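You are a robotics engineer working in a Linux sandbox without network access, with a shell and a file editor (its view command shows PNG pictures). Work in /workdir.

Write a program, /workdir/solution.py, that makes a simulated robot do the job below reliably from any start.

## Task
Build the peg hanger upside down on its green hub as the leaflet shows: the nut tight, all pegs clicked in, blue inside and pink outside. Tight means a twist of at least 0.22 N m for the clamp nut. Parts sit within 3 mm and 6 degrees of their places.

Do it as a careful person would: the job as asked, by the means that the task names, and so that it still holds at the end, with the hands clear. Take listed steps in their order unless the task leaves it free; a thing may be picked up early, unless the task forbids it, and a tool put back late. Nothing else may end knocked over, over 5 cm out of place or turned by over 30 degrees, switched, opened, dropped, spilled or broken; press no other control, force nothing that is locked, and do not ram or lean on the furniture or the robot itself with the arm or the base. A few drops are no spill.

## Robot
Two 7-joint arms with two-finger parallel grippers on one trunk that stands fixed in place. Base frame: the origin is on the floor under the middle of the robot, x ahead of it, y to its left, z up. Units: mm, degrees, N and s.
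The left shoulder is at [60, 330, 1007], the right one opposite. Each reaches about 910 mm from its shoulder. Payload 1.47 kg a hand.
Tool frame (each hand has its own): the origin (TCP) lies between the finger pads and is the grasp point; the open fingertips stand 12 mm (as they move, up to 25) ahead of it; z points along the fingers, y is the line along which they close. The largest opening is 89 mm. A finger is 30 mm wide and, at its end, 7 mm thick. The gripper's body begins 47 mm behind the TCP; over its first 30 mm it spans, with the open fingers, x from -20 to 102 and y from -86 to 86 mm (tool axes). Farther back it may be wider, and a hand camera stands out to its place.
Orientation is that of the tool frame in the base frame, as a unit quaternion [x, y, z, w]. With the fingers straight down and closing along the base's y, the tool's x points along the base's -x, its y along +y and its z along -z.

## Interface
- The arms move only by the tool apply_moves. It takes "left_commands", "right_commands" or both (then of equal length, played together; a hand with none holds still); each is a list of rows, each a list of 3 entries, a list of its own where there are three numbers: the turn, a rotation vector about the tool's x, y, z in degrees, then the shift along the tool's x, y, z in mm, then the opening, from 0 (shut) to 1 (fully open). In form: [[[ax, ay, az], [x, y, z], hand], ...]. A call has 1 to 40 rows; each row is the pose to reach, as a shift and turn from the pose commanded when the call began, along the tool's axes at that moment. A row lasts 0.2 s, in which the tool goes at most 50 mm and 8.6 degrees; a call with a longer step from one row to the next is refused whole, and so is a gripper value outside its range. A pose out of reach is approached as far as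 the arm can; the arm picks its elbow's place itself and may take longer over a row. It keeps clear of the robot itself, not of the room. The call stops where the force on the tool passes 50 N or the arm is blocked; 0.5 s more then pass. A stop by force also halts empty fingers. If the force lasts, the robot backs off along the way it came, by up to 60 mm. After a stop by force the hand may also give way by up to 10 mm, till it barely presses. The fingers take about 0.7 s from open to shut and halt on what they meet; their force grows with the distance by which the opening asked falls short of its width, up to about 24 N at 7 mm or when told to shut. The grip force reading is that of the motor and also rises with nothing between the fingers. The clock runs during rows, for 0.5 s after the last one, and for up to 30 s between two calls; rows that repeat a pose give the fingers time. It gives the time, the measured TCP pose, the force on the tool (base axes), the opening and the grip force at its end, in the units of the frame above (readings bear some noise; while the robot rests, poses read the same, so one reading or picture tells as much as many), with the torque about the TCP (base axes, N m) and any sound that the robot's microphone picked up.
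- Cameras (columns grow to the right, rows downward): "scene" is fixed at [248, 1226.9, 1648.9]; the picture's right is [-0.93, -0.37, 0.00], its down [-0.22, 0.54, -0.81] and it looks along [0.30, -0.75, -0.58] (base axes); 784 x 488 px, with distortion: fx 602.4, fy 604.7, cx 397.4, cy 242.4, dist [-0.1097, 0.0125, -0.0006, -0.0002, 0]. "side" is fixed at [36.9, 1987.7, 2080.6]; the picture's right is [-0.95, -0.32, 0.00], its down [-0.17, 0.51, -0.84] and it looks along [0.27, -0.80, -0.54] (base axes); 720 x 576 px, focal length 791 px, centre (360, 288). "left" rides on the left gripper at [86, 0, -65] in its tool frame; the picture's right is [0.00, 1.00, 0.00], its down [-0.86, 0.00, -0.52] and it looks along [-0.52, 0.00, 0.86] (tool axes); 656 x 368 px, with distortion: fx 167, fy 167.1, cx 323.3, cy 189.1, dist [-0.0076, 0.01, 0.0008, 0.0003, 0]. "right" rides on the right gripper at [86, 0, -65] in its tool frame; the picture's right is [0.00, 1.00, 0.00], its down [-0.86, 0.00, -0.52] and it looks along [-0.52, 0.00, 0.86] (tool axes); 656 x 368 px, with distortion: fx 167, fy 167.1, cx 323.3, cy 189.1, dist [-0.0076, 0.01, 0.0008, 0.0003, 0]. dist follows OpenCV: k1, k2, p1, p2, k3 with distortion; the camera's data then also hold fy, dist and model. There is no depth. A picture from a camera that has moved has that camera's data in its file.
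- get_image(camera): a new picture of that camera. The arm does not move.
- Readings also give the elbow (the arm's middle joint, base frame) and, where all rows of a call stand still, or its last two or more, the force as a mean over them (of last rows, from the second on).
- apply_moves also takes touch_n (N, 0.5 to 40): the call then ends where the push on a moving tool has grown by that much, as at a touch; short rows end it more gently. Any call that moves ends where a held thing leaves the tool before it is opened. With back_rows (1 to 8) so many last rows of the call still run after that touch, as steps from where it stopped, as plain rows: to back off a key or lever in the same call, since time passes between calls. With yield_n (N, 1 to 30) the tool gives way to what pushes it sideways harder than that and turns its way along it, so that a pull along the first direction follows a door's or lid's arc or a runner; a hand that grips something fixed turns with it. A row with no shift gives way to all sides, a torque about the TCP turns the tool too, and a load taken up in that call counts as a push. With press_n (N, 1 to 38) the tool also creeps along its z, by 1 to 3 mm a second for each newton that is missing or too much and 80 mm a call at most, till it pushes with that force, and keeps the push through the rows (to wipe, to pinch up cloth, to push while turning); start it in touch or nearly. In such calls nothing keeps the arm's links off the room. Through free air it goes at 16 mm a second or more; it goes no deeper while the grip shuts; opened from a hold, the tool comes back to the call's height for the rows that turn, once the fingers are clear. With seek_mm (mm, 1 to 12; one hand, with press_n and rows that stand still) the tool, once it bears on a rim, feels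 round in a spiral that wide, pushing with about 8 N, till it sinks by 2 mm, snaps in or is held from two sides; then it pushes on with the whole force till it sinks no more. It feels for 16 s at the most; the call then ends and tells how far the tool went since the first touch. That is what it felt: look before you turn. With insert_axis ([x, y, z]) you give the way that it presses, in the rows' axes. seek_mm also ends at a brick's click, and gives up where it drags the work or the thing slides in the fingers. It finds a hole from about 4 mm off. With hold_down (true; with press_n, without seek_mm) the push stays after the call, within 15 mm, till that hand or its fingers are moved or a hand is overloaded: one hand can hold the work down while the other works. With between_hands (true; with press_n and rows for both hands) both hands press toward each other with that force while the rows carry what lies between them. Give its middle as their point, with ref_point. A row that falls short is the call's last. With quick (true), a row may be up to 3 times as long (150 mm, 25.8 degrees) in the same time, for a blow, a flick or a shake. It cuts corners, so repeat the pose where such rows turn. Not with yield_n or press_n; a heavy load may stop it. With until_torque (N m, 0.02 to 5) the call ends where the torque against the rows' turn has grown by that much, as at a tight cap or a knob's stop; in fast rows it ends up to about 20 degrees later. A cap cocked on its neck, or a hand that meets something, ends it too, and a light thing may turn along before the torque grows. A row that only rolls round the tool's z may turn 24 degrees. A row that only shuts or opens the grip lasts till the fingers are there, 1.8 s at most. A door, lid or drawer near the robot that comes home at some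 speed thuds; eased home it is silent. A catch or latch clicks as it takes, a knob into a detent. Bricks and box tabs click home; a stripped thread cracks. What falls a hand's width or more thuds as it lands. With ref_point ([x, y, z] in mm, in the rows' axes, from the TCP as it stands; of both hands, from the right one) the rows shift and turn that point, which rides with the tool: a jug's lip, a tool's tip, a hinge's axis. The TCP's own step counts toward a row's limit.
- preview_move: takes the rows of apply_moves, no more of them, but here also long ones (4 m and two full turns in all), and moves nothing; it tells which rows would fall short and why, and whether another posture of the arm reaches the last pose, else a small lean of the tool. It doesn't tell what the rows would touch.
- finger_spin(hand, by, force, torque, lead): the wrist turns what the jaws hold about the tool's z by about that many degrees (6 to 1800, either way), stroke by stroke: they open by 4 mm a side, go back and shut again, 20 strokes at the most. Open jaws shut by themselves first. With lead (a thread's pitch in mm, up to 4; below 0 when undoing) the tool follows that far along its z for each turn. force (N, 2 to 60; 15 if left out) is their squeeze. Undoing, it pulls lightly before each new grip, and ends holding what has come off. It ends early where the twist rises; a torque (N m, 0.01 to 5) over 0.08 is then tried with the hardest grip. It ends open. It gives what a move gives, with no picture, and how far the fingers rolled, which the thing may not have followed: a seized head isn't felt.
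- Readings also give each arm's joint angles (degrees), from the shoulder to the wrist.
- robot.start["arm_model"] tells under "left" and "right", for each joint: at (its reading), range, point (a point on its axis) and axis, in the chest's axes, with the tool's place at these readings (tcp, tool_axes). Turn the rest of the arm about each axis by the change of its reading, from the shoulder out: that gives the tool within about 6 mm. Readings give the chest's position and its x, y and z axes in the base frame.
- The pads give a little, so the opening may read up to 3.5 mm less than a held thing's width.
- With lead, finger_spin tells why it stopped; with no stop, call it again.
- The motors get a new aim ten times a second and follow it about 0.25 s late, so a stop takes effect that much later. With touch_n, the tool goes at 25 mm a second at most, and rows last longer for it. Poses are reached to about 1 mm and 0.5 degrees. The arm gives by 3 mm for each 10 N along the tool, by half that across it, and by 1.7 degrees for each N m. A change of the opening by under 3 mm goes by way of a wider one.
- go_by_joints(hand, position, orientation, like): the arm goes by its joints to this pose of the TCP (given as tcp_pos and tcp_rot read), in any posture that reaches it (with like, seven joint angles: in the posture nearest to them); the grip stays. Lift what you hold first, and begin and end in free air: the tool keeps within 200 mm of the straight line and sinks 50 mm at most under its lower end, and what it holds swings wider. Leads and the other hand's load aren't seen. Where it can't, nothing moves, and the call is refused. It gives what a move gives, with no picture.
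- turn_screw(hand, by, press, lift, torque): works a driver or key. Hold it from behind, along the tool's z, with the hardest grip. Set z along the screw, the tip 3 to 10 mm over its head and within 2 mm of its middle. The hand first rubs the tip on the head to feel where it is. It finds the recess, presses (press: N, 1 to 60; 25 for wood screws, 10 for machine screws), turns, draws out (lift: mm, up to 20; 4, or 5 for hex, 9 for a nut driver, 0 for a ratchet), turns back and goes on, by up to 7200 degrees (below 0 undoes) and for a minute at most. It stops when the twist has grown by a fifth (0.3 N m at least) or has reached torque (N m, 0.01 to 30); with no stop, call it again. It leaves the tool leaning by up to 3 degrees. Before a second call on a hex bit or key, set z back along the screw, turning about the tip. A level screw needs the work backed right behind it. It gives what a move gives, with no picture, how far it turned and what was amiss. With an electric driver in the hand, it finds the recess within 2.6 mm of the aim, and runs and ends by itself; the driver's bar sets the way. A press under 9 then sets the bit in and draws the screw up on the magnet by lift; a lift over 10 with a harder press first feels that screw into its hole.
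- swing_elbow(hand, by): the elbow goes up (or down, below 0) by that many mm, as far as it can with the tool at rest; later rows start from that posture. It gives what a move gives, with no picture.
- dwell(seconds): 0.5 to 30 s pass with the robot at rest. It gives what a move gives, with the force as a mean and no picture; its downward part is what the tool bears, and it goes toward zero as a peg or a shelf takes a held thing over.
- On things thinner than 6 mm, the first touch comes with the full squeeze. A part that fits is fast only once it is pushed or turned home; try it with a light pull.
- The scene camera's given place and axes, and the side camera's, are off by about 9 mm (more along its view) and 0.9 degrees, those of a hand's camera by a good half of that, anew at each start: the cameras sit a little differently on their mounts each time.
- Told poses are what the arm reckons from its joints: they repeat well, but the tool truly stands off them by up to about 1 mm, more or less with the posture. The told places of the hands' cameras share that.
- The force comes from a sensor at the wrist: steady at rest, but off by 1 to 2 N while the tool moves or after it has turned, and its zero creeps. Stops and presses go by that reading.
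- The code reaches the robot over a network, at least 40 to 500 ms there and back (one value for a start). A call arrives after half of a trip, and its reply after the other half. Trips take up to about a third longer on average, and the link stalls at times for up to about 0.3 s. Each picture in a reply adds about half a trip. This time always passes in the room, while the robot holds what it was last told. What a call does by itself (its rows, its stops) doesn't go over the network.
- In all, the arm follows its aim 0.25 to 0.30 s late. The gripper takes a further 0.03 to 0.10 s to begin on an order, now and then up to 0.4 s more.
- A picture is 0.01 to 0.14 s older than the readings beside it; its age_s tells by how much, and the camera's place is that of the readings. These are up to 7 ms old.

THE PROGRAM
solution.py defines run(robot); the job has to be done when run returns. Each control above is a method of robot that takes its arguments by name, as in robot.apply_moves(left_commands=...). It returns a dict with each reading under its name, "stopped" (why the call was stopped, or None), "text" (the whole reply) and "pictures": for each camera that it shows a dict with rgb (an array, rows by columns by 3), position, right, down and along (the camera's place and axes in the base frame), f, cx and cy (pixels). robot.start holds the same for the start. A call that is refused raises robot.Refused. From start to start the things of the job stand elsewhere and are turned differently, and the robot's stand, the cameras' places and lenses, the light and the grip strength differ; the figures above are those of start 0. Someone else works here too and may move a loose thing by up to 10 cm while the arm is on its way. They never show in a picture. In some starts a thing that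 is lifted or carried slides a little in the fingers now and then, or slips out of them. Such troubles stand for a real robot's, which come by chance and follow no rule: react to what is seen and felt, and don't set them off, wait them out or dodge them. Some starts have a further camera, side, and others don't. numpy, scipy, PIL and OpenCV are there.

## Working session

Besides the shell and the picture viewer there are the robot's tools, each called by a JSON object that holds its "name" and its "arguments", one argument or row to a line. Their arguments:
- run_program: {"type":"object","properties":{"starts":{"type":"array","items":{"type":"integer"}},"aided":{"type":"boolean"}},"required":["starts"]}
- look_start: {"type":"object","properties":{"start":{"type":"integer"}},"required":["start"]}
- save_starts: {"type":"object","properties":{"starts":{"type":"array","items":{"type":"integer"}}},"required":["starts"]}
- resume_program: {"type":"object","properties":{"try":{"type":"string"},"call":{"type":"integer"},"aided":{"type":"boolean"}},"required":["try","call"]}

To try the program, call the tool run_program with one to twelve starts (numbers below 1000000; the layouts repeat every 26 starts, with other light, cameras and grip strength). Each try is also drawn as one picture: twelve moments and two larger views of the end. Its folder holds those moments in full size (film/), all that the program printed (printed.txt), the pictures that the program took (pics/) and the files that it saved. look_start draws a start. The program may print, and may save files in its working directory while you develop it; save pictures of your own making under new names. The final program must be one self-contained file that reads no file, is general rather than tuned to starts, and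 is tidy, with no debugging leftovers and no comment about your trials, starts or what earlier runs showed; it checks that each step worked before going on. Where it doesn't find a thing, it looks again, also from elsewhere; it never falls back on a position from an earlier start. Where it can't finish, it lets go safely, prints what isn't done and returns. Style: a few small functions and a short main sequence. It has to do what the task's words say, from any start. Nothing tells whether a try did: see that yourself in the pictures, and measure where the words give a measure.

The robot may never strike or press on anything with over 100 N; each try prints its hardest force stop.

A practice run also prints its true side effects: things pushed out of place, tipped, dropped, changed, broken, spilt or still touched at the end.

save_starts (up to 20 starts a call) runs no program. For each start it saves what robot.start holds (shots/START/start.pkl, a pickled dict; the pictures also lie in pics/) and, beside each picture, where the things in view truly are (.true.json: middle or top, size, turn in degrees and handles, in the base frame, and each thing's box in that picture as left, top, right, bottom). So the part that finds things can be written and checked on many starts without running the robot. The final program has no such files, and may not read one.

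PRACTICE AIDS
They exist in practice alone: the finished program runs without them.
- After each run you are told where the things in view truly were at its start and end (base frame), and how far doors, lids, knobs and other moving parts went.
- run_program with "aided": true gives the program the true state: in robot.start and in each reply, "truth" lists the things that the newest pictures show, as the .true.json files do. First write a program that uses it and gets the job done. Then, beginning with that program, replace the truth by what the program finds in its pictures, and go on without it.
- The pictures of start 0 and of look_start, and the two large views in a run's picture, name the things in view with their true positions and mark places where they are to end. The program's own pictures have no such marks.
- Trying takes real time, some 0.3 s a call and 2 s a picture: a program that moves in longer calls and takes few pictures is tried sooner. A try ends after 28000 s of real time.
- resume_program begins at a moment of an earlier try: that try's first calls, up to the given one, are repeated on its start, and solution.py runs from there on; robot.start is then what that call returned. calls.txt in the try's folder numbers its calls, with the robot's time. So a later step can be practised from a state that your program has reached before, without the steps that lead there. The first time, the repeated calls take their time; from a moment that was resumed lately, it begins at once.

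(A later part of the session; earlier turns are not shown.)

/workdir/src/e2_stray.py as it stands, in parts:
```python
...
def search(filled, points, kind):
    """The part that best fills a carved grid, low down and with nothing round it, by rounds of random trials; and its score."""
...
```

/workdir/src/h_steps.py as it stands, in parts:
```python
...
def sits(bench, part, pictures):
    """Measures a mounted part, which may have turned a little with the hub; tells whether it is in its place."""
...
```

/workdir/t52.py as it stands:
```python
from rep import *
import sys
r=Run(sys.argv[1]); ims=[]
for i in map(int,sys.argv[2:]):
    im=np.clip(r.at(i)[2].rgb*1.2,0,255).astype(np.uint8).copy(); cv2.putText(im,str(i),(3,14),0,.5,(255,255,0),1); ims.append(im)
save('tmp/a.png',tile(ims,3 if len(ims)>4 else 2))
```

```bash
cd /workdir && awk 'NR>84' runs/030_start3/trace.txt | grep -v " go_by" | cut -c1-260
```

```text
   # coarse blue 0.76 ERR [ 2.4 -1.2  1.5] yaw 10.7 tilt 91
91 836.9 apply r 1r  [394.2, -191.3, 815.8] F [0.1, 0.1, 0.8] w 89.0  
92 pic right 20 
93 837.9 apply r 1r  [393.8, -191.2, 843.7] F [0.3, 0.2, 0.6] w 89.0  
96 842.3 apply r 2r  [426.5, -175.6, 814.2] F [0.2, 0.3, -0.3] w 89.0  
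97 pic right 21 
99 pic right 22 
101 pic right 23 
104 pic right 24 
   # fine 0.71 True rest 3 [-1.0, -0.8, -0.4] ERR [-0.6  0.2  0.7] yaw 179.8 tilt 91
   # survey 
     blue [332, -296]; pink [524, -296]; pink [525, -235]; pink [476, -235]; pink [379, -295]; pink [380, -235]; blue [399, -171]
   # PLAN blue rest 3 cost 0 left at [ 365.4 -147.6  728.4] grip [-0.  -4.9 19.1] tilt 0 side 180 slant [ 0. -0. -0.] exit [17.3 10.   0. ] goal [473.5 -43.7 799.2 -72. ]
105 852.8 apply r 1r  [388.0, -161.5, 846.9] F [0.4, -0.3, 1.5] w 89.0  cpu 2.9
111 864.9 apply l 4r  [380.5, -160.3, 776.4] F [-3.1, 0.3, -2.1] w 27.5  
112 pic left 25 
   # last look blue [1.11, 0.0, 0.0, -0.0, -0.19, 0.0] [0.58, 0.38] ERR [-0.1  0.9  0.7] yaw 179.6 tilt 91
113 867.3 apply l 8r {'touch_n': 5} [381.7, -157.7, 746.8] F [-0.5, 0.1, -0.5] w 27.5  
114 868.3 apply l 1r  [381.7, -157.6, 746.6] F [-0.4, 0.0, -0.2] w 17.6  
115 871.1 apply l 11r  [399.0, -147.1, 827.2] F [-0.4, 0.3, -0.5] w 17.6  
116 872.6 apply l 2r  [398.7, -147.2, 857.2] F [-0.2, 0.0, -0.1] w 17.6  
122 882.9 apply l 2r  [424.3, -219.6, 831.2] F [3.1, 0.9, 0.2] w 17.6  
124 887.0 apply r 8r  [449.1, -300.2, 893.7] F [0.1, 0.6, 0.3] w 25.6  
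125 pic left 26 
126 pic right 27 
   # in air [-2.19, 6.91, 0.92, 19.91, -1.19, -0.1] [0.08, 0.19] taker [0.0, 0.0, 62.0] [-0.28, -0.0, -0.96] giver [-0.0, 18.54, 18.72] [0.0, -1.0, 0.02] ERR [-3.2  7.3 16.5] yaw 177.8 tilt 101
127 892.4 apply r 22r {'touch_n': 5} [434.0, -271.5, 838.5] F [0.6, -2.4, 1.7] w 25.6  
128 893.4 apply r 1r  [433.2, -270.6, 838.2] F [-0.1, 0.2, 0.2] w 0.0  
129 894.4 apply r 1r  [433.5, -271.0, 838.7] F [0.1, -0.4, 2.3] w 25.6  
130 896.8 apply r 9r  [491.6, -363.4, 886.7] F [-0.2, 0.4, 0.2] w 25.9  
   # TROUBLE the fingers didn't get hold of the blue peg
133 901.2 apply l 1r  [424.8, -219.5, 856.1] F [3.6, 0.7, 0.2] w 17.6  
137 909.2 apply l 6r  [303.1, -154.1, 780.5] F [-4.9, -4.9, 19.4] w 17.3  
138 pic left 28 
   # in hand blue ERR [13.6 11.8  3.3] yaw -179.5 tilt 152
139 910.7 apply l 22r {'touch_n': 3} [304.2, -153.5, 778.1] F [-0.4, 0.5, 1.5] w 17.3 ['stopped in row 4 (left hand): TOUCH'] 
140 911.7 apply l 1r  [304.2, -153.6, 778.0] F [-0.4, -0.2, -0.1] w 27.5  
141 912.7 apply l 2r  [304.0, -153.5, 802.5] F [-0.1, -0.2, 0.1] w 27.5  
144 917.3 apply l 1r  [375.0, 214.3, 920.6] F [1.1, -0.8, 1.9] w 88.3  
145 pic left 29 
149 pic left 30 
153 pic left 31 
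157 pic left 32 
163 942.9 apply r 1r  [365.1, -130.8, 916.4] F [-0.2, -0.2, 0.0] w 89.0  
164 pic right 33 
168 pic right 34 
172 pic right 35 
176 pic right 36 
177 962.2 apply r 2r  [409.4, -375.5, 927.0] F [-0.4, -0.1, 0.8] w 89.0  cpu 2.0
181 968.5 apply r 3r  [511.2, -126.5, 871.3] F [-0.2, -0.6, 0.3] w 89.0  
182 pic right 37 
184 pic right 38 
188 pic right 39 
195 pic right 40 
197 pic right 41 
198 pic right 42 
203 pic left 43 
205 pic left 44 
209 pic left 45 
216 pic left 46 
218 pic left 47 
219 pic left 48 
   # coarse blue 0.73 ERR [-0.4  2.   3.7] yaw 70.4 tilt 94
226 pic right 49 
229 pic right 50 
231 pic right 51 
233 pic right 52 
236 pic right 53 
   # fine 0.73 True rest 1 [-1.1, -1.0, -0.5] ERR [-0.3  0.5  0.7] yaw 0.8 tilt 94
   # coarse blue 0.67 ERR [0.  0.8 2.1] yaw -165.5 tilt 91
242 pic right 54 
245 pic right 55 
247 pic right 56 
249 pic right 57 
252 pic right 58 
   # fine 0.76 True rest 3 [-1.1, -1.0, -0.5] ERR [-0.9 -1.   0.7] yaw 179.7 tilt 91
   # coarse pink 0.5 ERR [-0.2  0.  -0.1] yaw 94.4 tilt 16
253 1077.1 apply r 1r  [270.1, -163.8, 830.8] F [0.1, -0.9, 1.7] w 89.0  cpu 7.3
259 pic right 59 
262 pic right 60 
264 pic right 61 
266 pic right 62 
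269 pic right 63 
   # fine 0.55 True rest 0 [-0.7, -0.6, -0.6] ERR [-0.6  0.4 -0.2] yaw -176.7 tilt 16
   # survey 
     pink [525, -295]; pink [523, -235]; pink [475, -235]; pink [380, -235]; blue [252, -330]; blue [290, -169]; pink [369, -294]
   # PLAN blue rest 3 cost 1 left at [ 257.7 -194.2  728.4] grip [-0.  -4.7 27.1] tilt 0 side 180 slant [0. 0. 0.] exit [0. 0. 0.] goal [473.5 -43.7 799.2 -72. ]
274 1107.7 apply l 4r  [278.9, -177.9, 775.0] F [-0.1, 0.0, 0.2] w 28.5  
275 pic left 64 
   # last look blue [1.11, 0.0, 0.0, -0.0, 0.53, -0.01] [0.55, 0.31] ERR [-1.8  0.2  0.7] yaw -179.8 tilt 91
276 1110.0 apply l 8r {'touch_n': 5} [277.7, -175.8, 747.3] F [-0.1, 0.0, 0.1] w 28.5  
277 1111.0 apply l 1r  [277.7, -175.9, 747.3] F [0.0, 0.1, 0.0] w 17.6  
278 1113.6 apply l 10r  [277.9, -176.5, 826.9] F [-0.1, -0.2, -0.2] w 17.6  
279 1114.8 apply l 1r  [278.2, -175.7, 856.5] F [-0.3, -0.3, 0.2] w 17.6  
283 1122.2 apply l 2r  [430.0, -217.3, 832.1] F [1.7, 0.9, -0.8] w 17.6  
285 1125.8 apply r 7r  [428.9, -305.8, 891.3] F [-0.5, -0.2, 0.0] w 25.6  
286 pic left 65 
287 pic right 66 
   # in air [-0.49, 0.66, 1.65, 1.2, -0.73, -0.6] [0.28, 0.06] taker [0.0, 0.0, 72.0] [0.0, -0.0, -1.0] giver [-0.0, 19.38, 26.71] [0.0, -1.0, 0.02] ERR [-0.   1.1  0.7] yaw 180.0 tilt 46
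288 1130.1 apply r 16r {'touch_n': 5} [429.8, -265.2, 850.5] F [0.0, -0.2, 0.2] w 25.6  
289 1131.3 apply r 1r  [429.8, -265.5, 850.3] F [0.1, -1.3, 0.2] w 12.2  
290 1132.3 apply l 1r  [430.1, -216.8, 832.2] F [1.8, 0.7, -0.5] w 29.1  
291 1134.7 apply l 9r  [430.4, -131.3, 915.5] F [1.8, 1.1, -1.0] w 29.1  
295 1140.7 apply r 2r  [428.7, -265.5, 911.2] F [-0.1, -0.1, -0.4] w 12.2  
299 1146.9 apply r 1r  [467.5, -26.4, 896.1] F [0.3, -0.3, -0.2] w 12.2  
300 pic right 67 
   # in hand blue ERR [0.1 0.8 0.1] yaw 179.0 tilt 1
   # socket [2.24, 3.46, 0.0, 0.0, 0.0, 0.0] [1.0] [-6.19, 19.02, 25.0]
301 1148.4 apply r 4r  [478.5, -45.6, 886.6] F [0.1, -0.3, -0.2] w 12.2  
302 1151.4 apply r 22r {'touch_n': 5} [477.5, -46.4, 879.8] F [0.0, -0.1, -0.1] w 12.2 ['stopped in row 12 (right hand): TOUCH'] 
303 1154.7 apply r 3r {'press_n': 4, 'seek_mm': 4} [477.6, -46.0, 871.4] F [-0.3, 1.1, 0.9] w 12.2 ['the right tool went since the first touch: [0.0, -0.4, -0.8]', 'heard: snap', 'stopped in row 3 (right hand): it sank and bears again, or is held from two side
304 1155.7 apply r 1r  [477.6, -46.0, 871.3] F [0.2, -0.3, 0.1] w 26.2  
305 1157.1 apply r 4r  [477.3, -46.2, 926.3] F [0.2, -0.1, 0.0] w 26.2  
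306 pic right 68 
   # sits blue 1 [0.38, 0.41, 0.0, 0.0, 0.0, 2.5] [0.46] ERR [ 1.  -0.  -0.5] yaw -178.5 tilt 0
   # PLAN blue rest 1 cost 0 left at [ 281.  -359.   730.5] grip [ 6.   0.  19.4] tilt 0 side 180 slant [ 0. -0.  0.] exit [0. 0. 0.] goal [362.2  -8.2 799.2  37. ]
312 1169.5 apply l 4r  [267.5, -345.8, 775.8] F [1.2, -0.5, 1.4] w 27.5  
313 pic left 69 
   # last look blue [-0.0, -0.56, 0.0, 0.69, 0.0, 0.05] [0.65, 0.44] ERR [0.4 1.3 0.7] yaw 0.1 tilt 94
314 1172.9 apply l 9r {'touch_n': 5} [267.1, -344.8, 745.4] F [0.0, -0.1, -0.2] w 27.5  
315 1174.1 apply l 1r  [267.3, -345.2, 746.5] F [-0.1, -0.5, 0.0] w 14.7  
316 1176.7 apply l 10r  [267.7, -344.3, 826.6] F [0.0, -0.1, -0.5] w 14.7  
317 1178.0 apply l 1r  [268.3, -345.1, 841.7] F [-0.1, 0.1, 0.2] w 14.7  
320 1182.8 apply l 1r  [431.7, -214.6, 829.6] F [0.6, 1.1, -1.9] w 14.7  
323 1188.6 apply r 7r  [423.8, -309.5, 893.8] F [-0.3, -0.4, 0.8] w 26.2  
324 pic left 70 
325 pic right 71 
   # in air [0.18, 0.36, -0.25, 1.68, -0.4, 0.37] [0.53, 0.31] taker [0.0, 0.0, 72.0] [0.0, 0.0, -1.0] giver [-17.29, -0.0, 18.28] [1.0, 0.0, 0.07] ERR [ 0.6  0.8 -0.2] yaw -0.2 tilt 47
326 1192.9 apply r 16r {'touch_n': 5} [427.0, -265.0, 853.1] F [0.1, 0.1, 0.2] w 26.2  
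327 1194.1 apply r 1r  [427.1, -265.2, 853.2] F [0.0, 0.2, 0.1] w 12.2  
328 1195.1 apply l 1r  [431.3, -214.4, 829.3] F [0.4, 0.8, -1.8] w 26.2  
329 1197.4 apply l 8r  [421.0, -126.5, 910.2] F [0.7, 0.8, -1.6] w 26.2  
332 1203.1 apply r 2r  [425.9, -265.4, 912.5] F [0.0, 0.1, -0.5] w 12.2  
336 1209.3 apply r 1r  [346.3, -20.2, 895.7] F [0.4, 0.2, -1.2] w 12.2  
337 pic right 72 
   # in hand blue ERR [0.3 0.9 0.1] yaw -0.2 tilt 0
   # socket [0.15, 3.07, 0.0, 0.0, 0.0, 0.0] [1.0] [-15.96, -12.05, 25.0]
338 1210.8 apply r 4r  [364.1, -11.3, 886.1] F [0.4, 0.0, -1.4] w 12.2  
339 1215.3 apply r 21r {'touch_n': 5} [364.1, -10.6, 871.3] F [0.3, -0.1, 0.4] w 12.2 ['heard: snap', 'stopped in row 20 (right hand): TOUCH'] 
340 1216.3 apply r 1r  [364.0, -10.6, 871.3] F [0.2, 0.0, 0.2] w 25.9  
341 1217.7 apply r 4r  [364.3, -10.3, 926.4] F [0.1, 0.1, -0.1] w 26.2  
342 pic right 73 
   # sits blue 1 [-3.93, -0.61, 0.0, 0.0, 0.0, 2.5] [0.61] ERR [ 3.7  3.1 -0.5] yaw 2.5 tilt 0
343 1218.8 apply r 1r  [364.1, -10.2, 940.4] F [0.1, 0.2, 0.1] w 26.2  
347 1224.6 apply r 3r  [394.9, 83.8, 894.9] F [0.0, -0.3, 0.7] w 89.0  
348 pic right 74 
349 1226.2 apply r 3r  [394.0, 84.2, 970.6] F [0.0, -0.6, 0.7] w 89.0  
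353 1232.1 apply r 3r  [413.9, 21.5, 924.2] F [-0.3, 0.0, 0.6] w 89.0  
354 pic right 75 
355 1233.1 apply r 1r  [413.5, 21.6, 940.5] F [-0.4, -0.2, 0.6] w 89.0  
359 1239.1 apply r 3r  [476.4, 2.5, 894.7] F [-0.2, 0.1, 1.7] w 89.0  
360 pic right 76 
   # sits blue 3 [-11.39, -1.77, 0.0, 0.0, 0.0, -2.5] [0.68] ERR [-0.9 -0.2 -0.5] yaw -2.3 tilt 0
   # sits blue 3 [-0.96, -1.57, 0.0, 0.0, 0.0, 0.0] [0.56] ERR [ 0.  -0.9 -0.5] yaw -1.2 tilt 0
   # sits blue 3 [1.6, -0.55, 0.0, 0.0, 0.0, -2.5] [0.59] ERR [ 0.4 -0.4 -0.5] yaw -4.1 tilt 0
   # sits blue 3 [4.63, 0.64, 0.0, 0.0, 0.0, -0.0] [0.53] ERR [ 0.5 -0.3 -0.5] yaw 2.5 tilt 0
   # sits blue 3 [-0.68, -0.99, 0.0, 0.0, 0.0, -2.5] [0.55] ERR [-0.2  0.3 -0.5] yaw 179.0 tilt 0
363 pic right 77 
366 pic right 78 
367 1247.7 apply r 3r  [453.3, -33.9, 987.2] F [-0.7, 0.3, 0.9] w 89.0  
372 1256.7 apply r 4r  [322.4, 40.4, 921.1] F [-0.9, -0.3, 0.5] w 89.0  
373 pic right 79 
376 pic right 80 
   # sits blue 4 [-11.26, -1.84, 0.0, 0.0, 0.0, -2.5] [0.71] ERR [-0.8 -0.3 -0.5] yaw -2.3 tilt 0
   # TROUBLE a blue peg isn't in its place
380 pic right 81 
384 pic right 82 
388 pic right 83 
392 pic right 84 
398 1292.4 apply l 1r  [373.9, 214.5, 921.2] F [-0.3, -0.4, 0.3] w 89.0  
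399 pic left 85 
403 pic left 86 
407 pic left 87 
411 pic left 88 
412 1312.2 apply l 1r  [382.5, 472.4, 879.4] F [-1.0, -0.2, -0.3] w 89.0  cpu 2.6
416 1318.2 apply l 1r  [494.7, 221.1, 865.0] F [-0.6, -0.8, 0.8] w 89.0  
417 pic left 89 
419 pic left 90 
423 pic left 91 
430 pic left 92 
432 pic left 93 
433 pic left 94 
439 pic right 95 
441 pic right 96 
445 pic right 97 
452 pic right 98 
454 pic right 99 
455 pic right 100 
   # coarse blue 0.67 ERR [ 0.6 -0.2 -0.6] yaw -93.9 tilt 0
460 pic left 101 
463 pic left 102 
465 pic left 103 
467 pic left 104 
470 pic left 105 
   # fine 0.74 True rest 0 [-0.4, -0.3, -0.3] ERR [-0.6  1.3 -0.5] yaw -2.1 tilt 0
   # coarse pink 0.48 ERR [-0.3  0.2  0.1] yaw 99.2 tilt 16
477 pic right 106 
480 pic right 107 
482 pic right 108 
484 pic right 109 
487 pic right 110 
   # fine 0.55 True rest 0 [-0.8, -0.6, -0.6] ERR [-0.2  0.3 -0.1] yaw -176.4 tilt 16
   # survey 
     pink [524, -296]; pink [524, -234]; pink [476, -234]; pink [380, -235]; blue [542, 53]; pink [370, -294]
   # PLAN blue rest 0 cost 0 left at [542.4  53.2 799.2] grip [ 0.  0. 54.] tilt 0 side 0 slant [0. 0. 0.] exit [0. 0. 0.] goal [542.7  54.  799.2   0.2]
492 1432.4 apply l 2r  [542.7, 53.5, 913.8] F [0.1, 0.4, -0.2] w 25.6  
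493 pic left 111 
   # last look blue [0.33, 0.38, 0.0, 0.0, 0.0, 0.0] [0.72] ERR [-0.3  1.7 -0.5] yaw -2.1 tilt 0
494 1436.3 apply l 16r {'touch_n': 5} [541.8, 54.4, 852.7] F [0.1, -0.2, -0.2] w 25.6  
495 1437.3 apply l 1r  [541.7, 54.4, 852.6] F [-0.1, -0.6, 0.0] w 12.2  
496 1440.0 apply l 10r  [543.1, 53.8, 933.7] F [0.2, -0.4, -0.1] w 12.2 ['heard: pop'] 
498 1441.8 apply l 1r  [531.5, 53.7, 877.8] F [0.4, -0.4, -0.3] w 12.2  
499 pic left 112 
   # in hand blue ERR [ 0.5  0.8 17.6] yaw 0.2 tilt 0
   # socket [-0.14, 1.22, 0.0, 0.0, 0.0, 0.0] [1.0] [-10.0, -0.03, 25.0]
500 1443.4 apply l 4r  [544.6, 54.5, 874.8] F [-0.4, 0.2, 10.3] w 12.2  
501 1445.1 apply l 28r {'touch_n': 5} [544.6, 54.6, 875.1] F [-0.2, 0.4, 1.3] w 12.2 ['stopped in row 6 (left hand): TOUCH'] 
502 1462.3 apply l 3r {'press_n': 4, 'seek_mm': 4} [543.6, 54.7, 873.9] F [0.8, -0.3, 4.3] w 12.2 ['the left tool went since the first touch: [-0.7, 0.2, -0.7]'] 
503 1463.3 apply l 2r  [544.0, 55.9, 892.7] F [0.3, 0.0, 0.1] w 12.2  
505 1465.0 apply l 1r  [531.2, 55.5, 877.9] F [0.0, 0.3, -0.4] w 12.2  
506 pic left 113 
   # in hand blue ERR [ 3.3  0.4 16.8] yaw 0.1 tilt 18
   # socket [0.15, -3.18, 0.0, 0.0, 0.0, 0.0] [1.0] [-10.0, -0.03, 25.0]
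507 1466.6 apply l 4r  [544.5, 52.8, 873.7] F [-1.1, 2.7, 9.5] w 12.2  
508 1468.3 apply l 27r {'touch_n': 5} [544.4, 52.0, 873.9] F [0.1, -0.4, 1.3] w 12.2 ['stopped in row 6 (left hand): TOUCH'] 
509 1485.5 apply l 3r {'press_n': 4, 'seek_mm': 4} [542.3, 52.5, 872.4] F [-1.7, -1.6, 4.8] w 12.2 ['the left tool went since the first touch: [-1.4, 1.3, -1.3]'] 
510 1486.7 apply l 3r  [542.7, 54.6, 890.2] F [-0.1, -0.3, -0.1] w 12.2  
512 1488.6 apply l 1r  [531.4, 53.0, 878.2] F [0.4, -0.3, -0.2] w 12.2  
513 pic left 114 
   # in hand blue ERR [ 3.5  0.9 16.1] yaw 0.2 tilt 23
   # socket [0.46, -0.3, 0.0, 0.0, 0.0, 0.0] [1.0] [-10.0, -0.03, 25.0]
514 1490.2 apply l 4r  [543.3, 50.7, 872.2] F [-1.1, 0.2, 6.9] w 12.2  
515 1491.9 apply l 25r {'touch_n': 5} [544.9, 50.2, 871.9] F [-0.1, -0.1, 1.1] w 12.2 ['stopped in row 6 (left hand): TOUCH'] 
516 1509.1 apply l 3r {'press_n': 4, 'seek_mm': 4} [541.2, 48.3, 870.4] F [0.9, -1.1, 3.7] w 12.2 ['the left tool went since the first touch: [-2.6, -2.1, -1.4]'] 
517 1510.1 apply l 2r  [540.6, 49.4, 888.8] F [0.0, 0.2, 0.2] w 12.2  
   # TROUBLE the blue peg doesn't go into its place
519 1515.3 apply l 5r  [330.4, -296.6, 801.5] F [-0.2, -0.1, 0.2] w 12.2  
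520 pic left 115 
   # in hand blue ERR [ 5.4  0.4 15.4] yaw -0.2 tilt 29
521 1516.9 apply l 14r {'touch_n': 3} [330.5, -295.2, 795.8] F [-0.3, 0.2, 0.3] w 12.2 ['stopped in row 5 (left hand): TOUCH'] 
522 1527.2 apply l 3r {'press_n': 3, 'seek_mm': 5} [325.6, -293.4, 785.6] F [-0.4, 0.3, -0.1] w 12.2 ['the left tool went since the first touch: [-4.7, 1.6, -10.0]', 'stopped in row 3 (left hand): it sank and bears again, or is held from two sides'] 
523 1528.2 apply l 1r  [325.6, -293.4, 785.5] F [-0.1, 0.3, -0.1] w 26.2  
524 1529.6 apply l 4r  [325.7, -293.4, 840.0] F [-0.1, 0.1, -0.5] w 26.2  
525 1530.5 apply l 1r  [325.4, -293.2, 855.3] F [0.0, 0.1, -0.1] w 26.2  
529 1536.5 apply l 1r  [374.6, 214.4, 920.5] F [-0.7, -0.3, 0.5] w 89.0  
530 pic left 116 
534 pic left 117 
538 pic left 118 
542 pic left 119 
548 pic right 120 
552 pic right 121 
556 pic right 122 
560 pic right 123 
561 1580.0 apply r 2r  [409.3, -375.2, 927.3] F [-0.3, 0.1, 0.9] w 89.0  cpu 2.2
565 1586.3 apply r 3r  [511.3, -126.3, 871.0] F [-0.3, -0.2, 0.3] w 89.0  
566 pic right 124 
568 pic right 125 
572 pic right 126 
579 pic right 127 
581 pic right 128 
582 pic right 129 
588 pic left 130 
590 pic left 131 
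594 pic left 132 
601 pic left 133 
603 pic left 134 
604 pic left 135 
   # coarse blue 0.7 ERR [-0.1 -0.3  1.4] yaw 84.4 tilt 94
611 pic right 136 
614 pic right 137 
616 pic right 138 
618 pic right 139 
621 pic right 140 
   # fine 0.74 True rest 1 [-1.2, -1.0, -0.7] ERR [-0.1 -0.1  0.6] yaw -1.1 tilt 94
   # coarse pink 0.55 ERR [-0.2 -0.2  3.7] yaw -9.2 tilt 18
627 pic right 141 
630 pic right 142 
632 pic right 143 
634 pic right 144 
637 pic right 145 
   # fine 0.59 True rest 0 [-0.8, -0.7, -0.5] ERR [-0.7 -0.7 -0. ] yaw -0.6 tilt 18
   # survey 
     pink [524, -295]; pink [523, -234]; pink [476, -235]; pink [379, -235]; blue [326, -294]; pink [391, -298]
   # PLAN blue rest 1 cost 0 left at [ 284.8 -292.6  746.4] grip [ 6.   0.  19.4] tilt 0 side 180 slant [-0.  0. -0.] exit [0. 0. 0.] goal [ 543.1   51.7  799.2 -179.8]
642 1700.5 apply l 4r  [303.6, -293.4, 791.9] F [-2.8, 0.4, -2.2] w 27.5  
643 pic left 146 
   # last look blue [-0.0, 0.77, 0.0, 0.31, -0.0, 0.02] [0.75, 0.44] ERR [-0.1  0.4  0.6] yaw -1.4 tilt 94
644 1703.0 apply l 9r {'touch_n': 5} [303.6, -292.3, 763.0] F [0.2, -0.9, -0.2] w 27.5  
645 1704.0 apply l 1r  [303.6, -292.3, 763.1] F [0.0, -0.8, 0.1] w 14.7  
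646 1706.8 apply l 10r  [303.9, -293.4, 843.0] F [-0.2, -0.3, -0.1] w 14.7  
653 1719.1 apply r 7r  [424.1, -310.6, 893.9] F [0.0, -0.2, 0.5] w 25.6  
654 pic left 147 
655 pic right 148 
   # in air [-1.5, -1.22, 2.56, -0.57, 0.55, -4.98] [0.03, 0.12] taker [0.0, 0.0, 72.0] [0.0, -0.0, -1.0] giver [-17.98, -0.0, 17.63] [1.0, 0.0, 0.07] ERR [-1.1 -0.3  2.1] yaw -7.5 tilt 47
656 1723.3 apply r 16r {'touch_n': 5} [426.3, -267.6, 854.8] F [-0.1, 0.1, 0.2] w 25.6  
657 1724.5 apply r 1r  [427.1, -267.6, 855.2] F [2.5, 0.8, 0.1] w 12.5  
658 1725.5 apply l 1r  [431.5, -214.2, 828.9] F [3.0, 0.4, 0.1] w 27.2  
659 1727.7 apply l 8r  [421.1, -125.7, 910.3] F [3.2, 0.7, 1.1] w 27.2  
662 1733.2 apply r 2r  [426.8, -267.6, 900.3] F [0.1, 0.0, 0.1] w 12.5  
665 1736.8 apply r 1r  [523.8, 51.2, 896.1] F [0.0, -0.2, -0.7] w 12.2  
666 pic right 149 
   # in hand blue ERR [-3.2  0.1  1.5] yaw -0.5 tilt 2
   # socket [0.54, -5.02, 0.0, 0.0, 0.0, 0.0] [1.0] [-20.0, -0.07, 25.0]
667 1738.4 apply r 4r  [543.3, 46.7, 885.4] F [0.0, -0.3, -0.9] w 12.2  
668 1741.1 apply r 21r {'touch_n': 5} [544.0, 47.5, 881.1] F [0.3, 0.3, 0.9] w 12.2 ['stopped in row 11 (right hand): TOUCH'] 
669 1749.2 apply r 3r {'press_n': 4, 'seek_mm': 4} [539.5, 47.6, 872.7] F [1.1, 0.3, 1.6] w 12.2 ['the right tool went since the first touch: [-4.3, -0.1, -8.5]', 'heard: snap', 'stopped in row 3 (right hand): it sank and bears again, or is held from two sides
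670 1750.2 apply r 1r  [539.2, 47.7, 872.5] F [0.0, 0.0, 0.1] w 26.2  
671 1751.6 apply r 4r  [539.2, 47.2, 926.9] F [-0.1, 0.0, 0.0] w 26.2  
672 pic right 150 
   # sits blue 1 [5.79, 0.84, 0.0, 0.0, 0.0, 2.5] [0.58] ERR [ 6.5 -0.5 -0.5] yaw 1.7 tilt 0
675 1756.5 apply r 1r  [394.7, 84.4, 895.5] F [-0.2, -0.3, 0.7] w 89.0  
676 pic right 151 
677 1758.0 apply r 3r  [395.1, 85.0, 970.0] F [0.0, 0.0, 0.5] w 89.0  
681 1763.9 apply r 3r  [413.7, 22.4, 924.8] F [-0.4, 0.0, 0.8] w 89.0  
682 pic right 152 
683 1765.0 apply r 1r  [414.0, 22.1, 940.4] F [-0.2, 0.1, 0.6] w 89.0  
687 1771.0 apply r 3r  [476.3, 2.3, 895.3] F [-0.3, 0.4, 1.8] w 89.0  
688 pic right 153 
   # sits blue 3 [0.24, 0.17, 0.0, 0.0, 0.0, -2.5] [0.56] ERR [-0.1 -0.6 -0.5] yaw -2.7 tilt 0
   # sits blue 3 [-0.75, 0.49, 0.0, 0.0, 0.0, -2.5] [0.55] ERR [ 0.2 -0.6 -0.5] yaw -6.6 tilt 0
   # sits blue 3 [-0.03, -0.92, 0.0, 0.0, 0.0, -0.0] [0.52] ERR [-0.1 -0.6 -0.5] yaw 2.5 tilt 0
   # sits blue 3 [-0.68, -0.64, 0.0, 0.0, 0.0, -2.5] [0.56] ERR [ 0.  -0.3 -0.5] yaw 176.5 tilt 0
   # sits blue 3 [-6.72, 0.22, 0.0, 0.0, 0.0, -0.0] [0.63] ERR [-0.2 -0.6 -0.5] yaw 1.7 tilt 0
693 pic right 154 
```

```bash
cd /workdir && export OMP_NUM_THREADS=1 && python - <<'EOF'
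import glob,re,numpy as np
n=0
for f in sorted(glob.glob('runs/02[07]_*/trace.txt')+glob.glob('runs/016_*/trace.txt')):
    for l in open(f):
        m=re.search(r'in hand (.*)ERR \[(.*?)\] yaw (\S+) tilt (\S+)',l)
        if m:
            e=np.array(m[2].split(),float); peg='blue' in m[1] or 'pink' in m[1]; n+=peg
            if (peg and (np.linalg.norm(e)>2.6 or float(m[4])>2)) or (not peg and 'nut' not in m[1] and (np.linalg.norm(e)>2.6 or float(m[4])>2 or abs(np.array(eval(m[1].split(']')[0]+']'))).max()>3)): print(f[5:17],l.strip()[2:150])
print(n)
EOF
python t52.py 030_start3 26 27 65 66 70 71 147 148 112
```

```text
016_start2/t in hand [2.41, 0.59, 8.77, -0.0, 7.73, -0.21] [0.28, 0.0, 0.38, 0.19] ERR [-25.3 -72.    3.2] yaw 0.1 tilt 4
016_start20/ in hand [-0.02, -0.78, 2.8, 0.0, -0.07, -1.29] [0.28, 1.0, 1.0, 0.0] ERR [ 0.2 -1.1  0.8] yaw -0.2 tilt 3
016_start23/ in hand [0.23, 1.07, 0.76, -0.0, -0.14, -0.11] [0.41, 0.76, 0.88, 1.0] ERR [-0.9  0.3  0.9] yaw 0.4 tilt 5
016_start3/t in hand [2.2, 0.58, 0.59, -0.0, -0.07, -0.13] [0.41, 1.0, 0.5, 1.0] ERR [-1.1  0.6  0.5] yaw -0.1 tilt 5
020_start13/ in hand blue ERR [-0.3  1.1  3. ] yaw 0.2 tilt 0
020_start15/ in hand [1.95, -0.67, -1.45, -0.0, 0.09, -0.11] [0.29, 1.0, 1.0, 0.81] ERR [-1.4  1.1  1.9] yaw 0.2 tilt 0
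020_start15/ in hand [0.28, 0.73, 1.04, 0.0, 2.28, -0.12] [0.37, 1.0, 0.94, 1.0] ERR [-0.3  0.2  1.4] yaw 0.3 tilt 3
020_start15/ in hand blue ERR [-3.2  0.3  0.7] yaw -0.1 tilt 0
020_start19/ in hand blue ERR [1.3 0.6 2.3] yaw 0.1 tilt 1
020_start19/ in hand blue ERR [0.1 0.3 4.1] yaw 0.7 tilt 0
020_start21/ in hand [-0.42, -0.39, 2.73, -0.0, -0.02, 1.93] [0.53, 0.79, 0.81, 1.0] ERR [-0.8 -0.1  0.5] yaw -0.8 tilt 10
020_start6/t in hand [-1.14, 0.24, 1.92, 0.0, 3.41, 0.23] [0.38, 0.94, 1.0, 1.0] ERR [-0.2  0.   1.4] yaw 0.2 tilt 3
020_start8/t in hand [0.14, 0.1, 0.2, 0.0, -0.05, -0.02] [0.42, 1.0, 0.88, 1.0] ERR [1.6 0.  2.2] yaw 0.2 tilt 1
027_start1/t in hand pink ERR [ 0.9 -0.6  3. ] yaw -0.3 tilt 0
027_start11/ in hand [2.31, 0.08, -2.41, 0.0, 0.92, 0.01] [0.31, 0.69, 0.44, 0.5] ERR [-5.1  0.7  1.2] yaw 0.1 tilt 1
027_start11/ in hand [6.03, 1.04, -7.21, -0.0, 1.51, 0.1] [0.35, 0.69, 0.38, 0.44] ERR [-14.7   1.4   2.2] yaw -0.1 tilt 1
027_start11/ in hand [2.72, -0.13, -0.76, 0.0, 1.89, -0.15] [0.32, 0.62, 0.31, 0.5] ERR [-18.3   1.1   2.1] yaw 0.1 tilt 0
027_start16/ in hand [0.12, 0.79, 2.82, 0.0, -0.01, 6.22] [0.34, 0.94, 0.31, 0.0] ERR [ 0.8 -0.1  1.1] yaw 0.4 tilt 8
027_start16/ in hand [-2.46, -0.61, 3.12, -0.0, 4.43, -4.39] [0.42, 1.0, 0.0, 0.38] ERR [ 0.4  0.8 -2. ] yaw 0.2 tilt 1
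027_start20/ in hand [-0.71, -0.5, 2.12, 0.0, -0.03, -2.15] [0.37, 1.0, 0.81, 0.0] ERR [ 0.4 -1.   0.5] yaw -0.3 tilt 3
027_start22/ in hand [-1.09, 0.51, 4.16, 0.01, 2.64, 0.28] [0.38, 1.0, 1.0, 1.0] ERR [-0.7  0.3  1.1] yaw -0.0 tilt 3
027_start23/ in hand [0.26, 1.35, 0.67, 0.0, -0.12, -0.12] [0.43, 0.82, 0.88, 1.0] ERR [-1.1  0.7  1.1] yaw 0.3 tilt 5
027_start3/t in hand [1.7, -0.63, 0.07, -0.03, 0.37, -0.3] [0.4, 1.0, 0.94, 0.88] ERR [-1.3  1.2  1.3] yaw 0.5 tilt 5
027_start7/t in hand [-0.93, 1.04, 3.31, 0.0, 0.3, 0.34] [0.26, 1.0, 0.75, 0.72] ERR [-0.5  1.3 -0.2] yaw -0.2 tilt 10
027_start7/t in hand [-6.73, 1.86, 4.88, -0.73, 11.45, 5.54] [0.39, 1.0, 0.12, 0.25] ERR [-0.5 -0.9 -6.6] yaw 0.7 tilt 2
180
```

View /workdir/tmp/a.png

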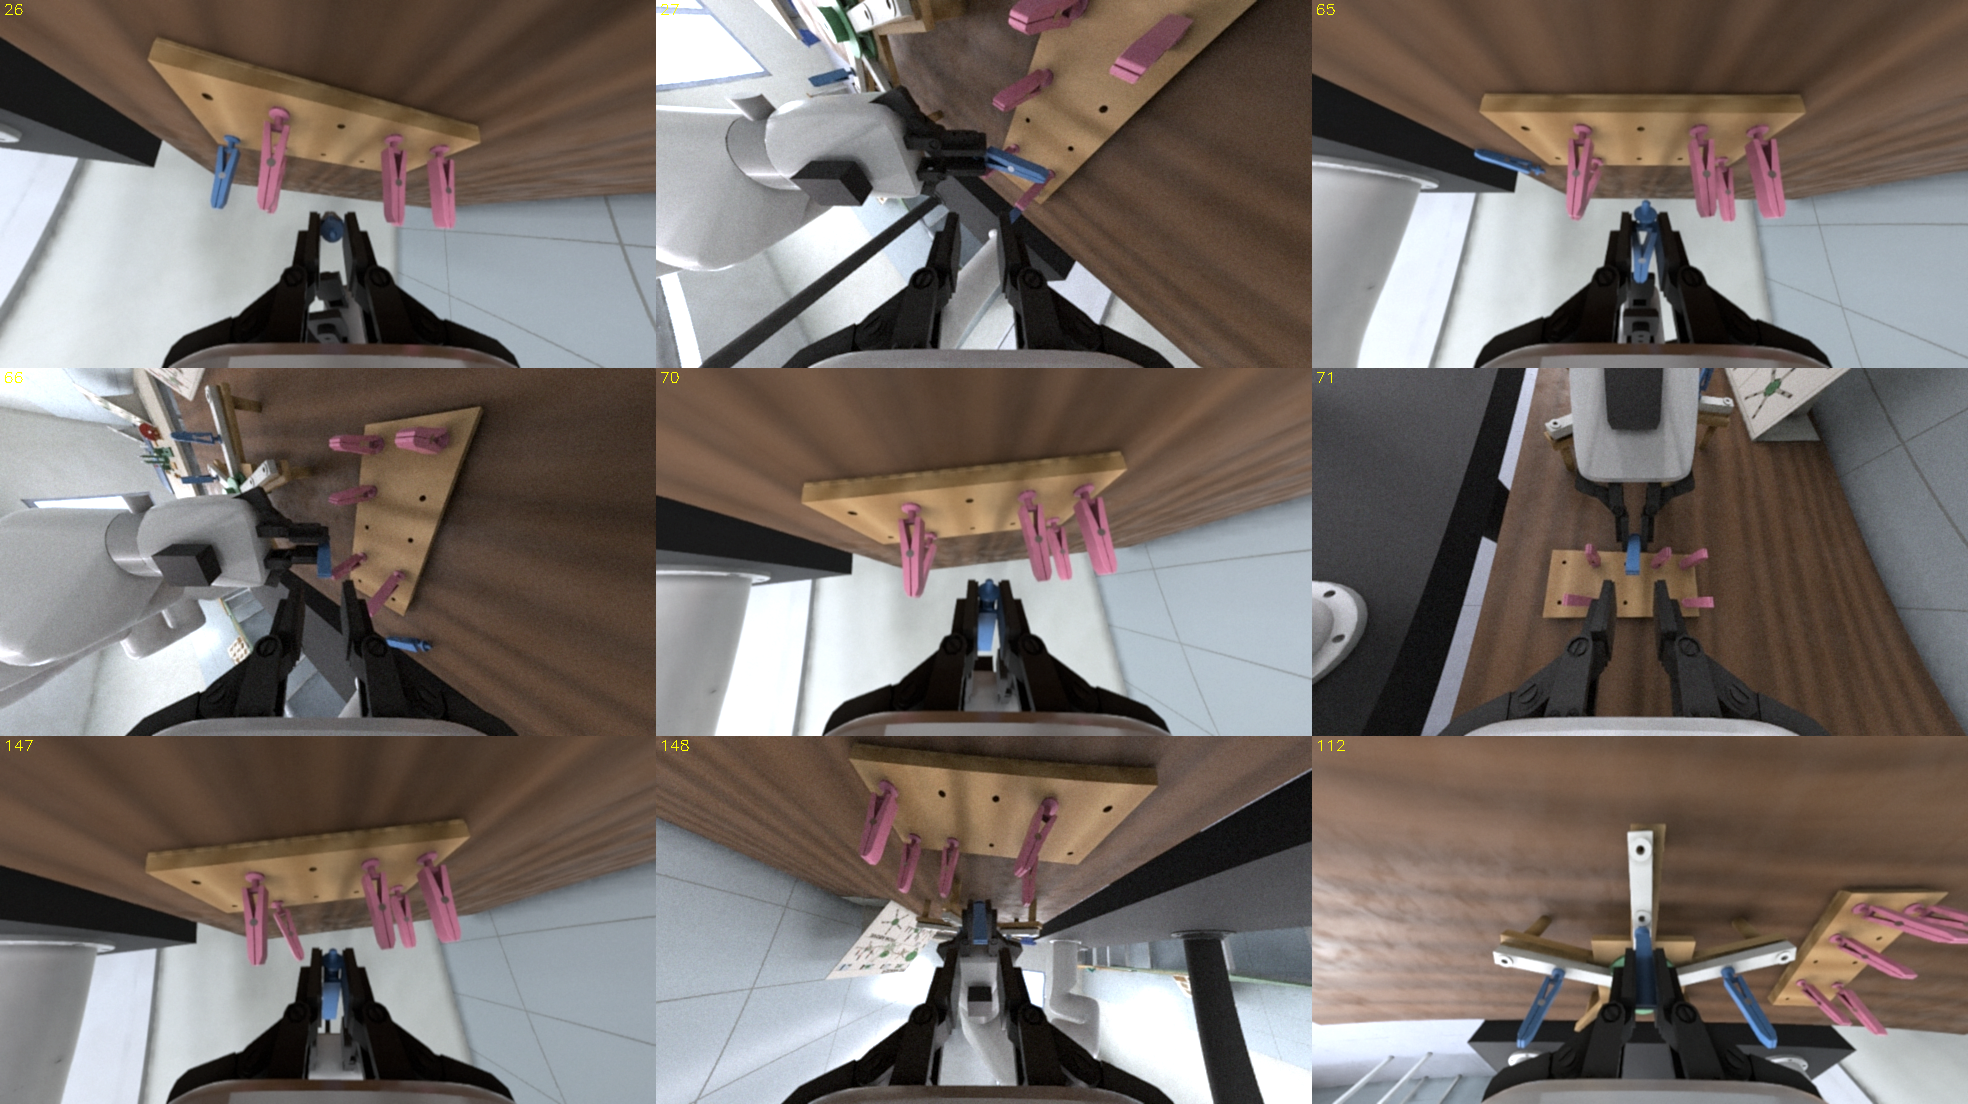

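```bash
cd /workdir
for f in runs/0{16,20,27}_*/trace.txt; do grep -B3 "TROUBLE a part slipped" $f | grep -v "TROUBLE\|^--" | cut -c1-130 | sed "s|^|${f:5:11} |"; done; grep -h "^END" runs/02[07]_*/printed.txt
```

```text
016_start0/ 319 736.2 apply l 1r  [578.9, -244.9, 781.3] F [0.3, -0.3, 0.2] w 12.5  
016_start0/ 320 738.9 apply l 10r  [577.7, -244.8, 861.0] F [0.2, 0.3, -0.1] w 12.2  
016_start0/ 321 741.7 go_by l   [801.8, 102.0, 908.7] F [-0.1, -0.3, 0.0] w 0.0 ['stopped (left hand): the held thing left the tool'] 
016_start11 104 200.2 apply l 9r {'touch_n': 5} [668.5, 111.0, 749.2] F [-0.3, 0.0, 0.3] w 27.5  
016_start11 105 201.2 apply l 1r  [668.5, 111.0, 749.2] F [0.0, -0.2, 0.0] w 18.8  
016_start11 106 204.0 apply l 21r  [631.5, 175.1, 763.5] F [0.1, -0.5, -0.3] w 0.0 ['stopped in row 11 (left hand): the held thing left the to
020_start6/ 114 172.5 apply l 8r {'touch_n': 5} [657.6, 53.1, 750.6] F [0.1, -0.1, 0.2] w 27.6  
020_start6/ 115 173.5 apply l 1r  [657.5, 53.1, 750.5] F [-0.1, -0.2, 0.1] w 18.0  
020_start6/ 116 175.4 apply l 11r  [666.4, 71.2, 777.7] F [-0.8, -0.3, -1.2] w 0.0 ['stopped in row 7 (left hand): the held thing left the too
020_start6/ 198 304.2 apply l 9r {'touch_n': 5} [622.4, 168.2, 748.4] F [-0.1, 0.3, 0.0] w 28.0  
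020_start6/ 199 305.2 apply l 1r  [622.4, 168.2, 748.5] F [0.1, 0.1, 0.1] w 18.0  
020_start6/ 200 307.7 apply l 10r  [622.0, 167.7, 811.6] F [-0.2, 0.2, 0.7] w 0.0 ['stopped in row 10 (left hand): the held thing left the too
027_start11 117 188.3 apply l 8r {'touch_n': 5} [667.8, 110.6, 749.1] F [0.0, 0.0, -0.1] w 28.1  
027_start11 118 189.3 apply l 1r  [668.1, 110.5, 749.6] F [0.4, -0.1, 0.5] w 18.8  
027_start11 119 191.9 apply l 21r  [635.2, 173.1, 763.3] F [-1.1, -0.5, 0.2] w 0.0 ['stopped in row 10 (left hand): the held thing left the to
027_start2/ 118 182.5 apply l 9r {'touch_n': 5} [492.9, 130.6, 747.0] F [0.0, 0.2, 0.5] w 27.7  
027_start2/ 119 183.6 apply l 1r  [492.9, 130.6, 747.2] F [0.1, 0.2, 0.7] w 17.9  
027_start2/ 120 186.4 apply l 10r  [492.5, 130.9, 823.4] F [0.3, 0.1, 0.5] w 0.0 ['stopped in row 10 (left hand): the held thing left the tool
027_start2/ 354 711.2 apply r 10r  [527.9, -344.0, 861.3] F [0.1, 0.2, -0.3] w 12.5  
027_start2/ 355 712.2 apply r 1r  [527.5, -343.8, 891.7] F [-0.3, 0.0, -0.2] w 12.5  
027_start2/ 356 714.4 go_by r   [541.7, -146.6, 894.2] F [0.0, 0.0, 0.1] w 0.0 ['stopped (right hand): the held thing left the tool'] 
027_start2/ 451 862.6 apply r 10r  [432.1, -285.8, 861.1] F [-0.1, 0.2, -0.2] w 12.1  
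027_start2/ 452 863.8 apply r 2r  [432.3, -285.5, 891.0] F [-0.1, -0.1, -0.4] w 12.1  
027_start2/ 453 866.2 go_by r   [487.0, -130.3, 902.2] F [-0.1, 0.0, 0.1] w 0.0 ['heard: thud', 'stopped (right hand): the held thing left the
027_start23 286 653.6 apply r 10r  [628.2, -234.5, 860.9] F [0.2, 0.3, -0.3] w 11.9  
027_start23 287 654.8 apply r 1r  [627.6, -234.6, 890.6] F [0.4, 0.1, -0.3] w 10.8  
027_start23 288 655.9 go_by r   [631.0, -226.5, 892.1] F [-0.4, 2.3, -0.1] w 0.0 ['stopped (right hand): the held thing left the tool', 'JOINT
027_start3/ 340 701.1 apply l 10r  [332.4, -233.4, 862.0] F [0.1, -0.2, 0.2] w 12.5  
027_start3/ 341 702.2 apply l 2r  [332.5, -233.0, 892.3] F [0.7, 0.1, -0.3] w 12.5  
027_start3/ 342 704.1 go_by l   [360.4, -160.9, 900.7] F [0.1, -0.2, 0.3] w 0.0 ['heard: thud'] 
027_start7/ 118 197.8 apply l 8r {'touch_n': 5} [599.7, 188.3, 749.7] F [-0.1, 0.1, -0.3] w 27.6  
027_start7/ 119 199.0 apply l 1r  [599.8, 188.3, 749.7] F [0.0, -0.2, 0.3] w 18.0  
027_start7/ 120 201.8 apply l 10r  [599.2, 188.4, 831.3] F [0.0, 0.0, -0.5] w 0.0  
END hub None arms 5 nut [817.0] pegs 10 outer [-1.1, -0.5, -0.7, -1.2, -0.3] tilt 0
END hub None arms 5 nut [817.0] pegs 10 outer [0.7, -0.3, 0.0, 0.6, 0.4] tilt 0
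END hub None arms 4 nut [731.0] pegs 0 outer [] tilt 0
END hub None arms 4 nut [731.0] pegs 0 outer [] tilt 0
END hub None arms 5 nut [817.0] pegs 9 outer [-0.3, 0.1, 0.5, -0.5] tilt 0
END hub None arms 5 nut [817.0] pegs 2 outer [] tilt 0
END hub None arms 5 nut [817.0] pegs 10 outer [0.2, -0.2, 0.5, 0.5, 0.5] tilt 0
END hub None arms 5 nut [731.0] pegs 0 outer [] tilt 0
END hub None arms 5 nut [817.0] pegs 4 outer [] tilt 0
END hub None arms 5 nut [817.0] pegs 4 outer [] tilt 0
END hub None arms 5 nut [817.0] pegs 10 outer [1.0, -0.1, 0.3, 1.3, 0.9] tilt 0
END hub None arms 5 nut [817.0] pegs 10 outer [0.4, 0.5, 0.3, 0.1, -0.2] tilt 0
```

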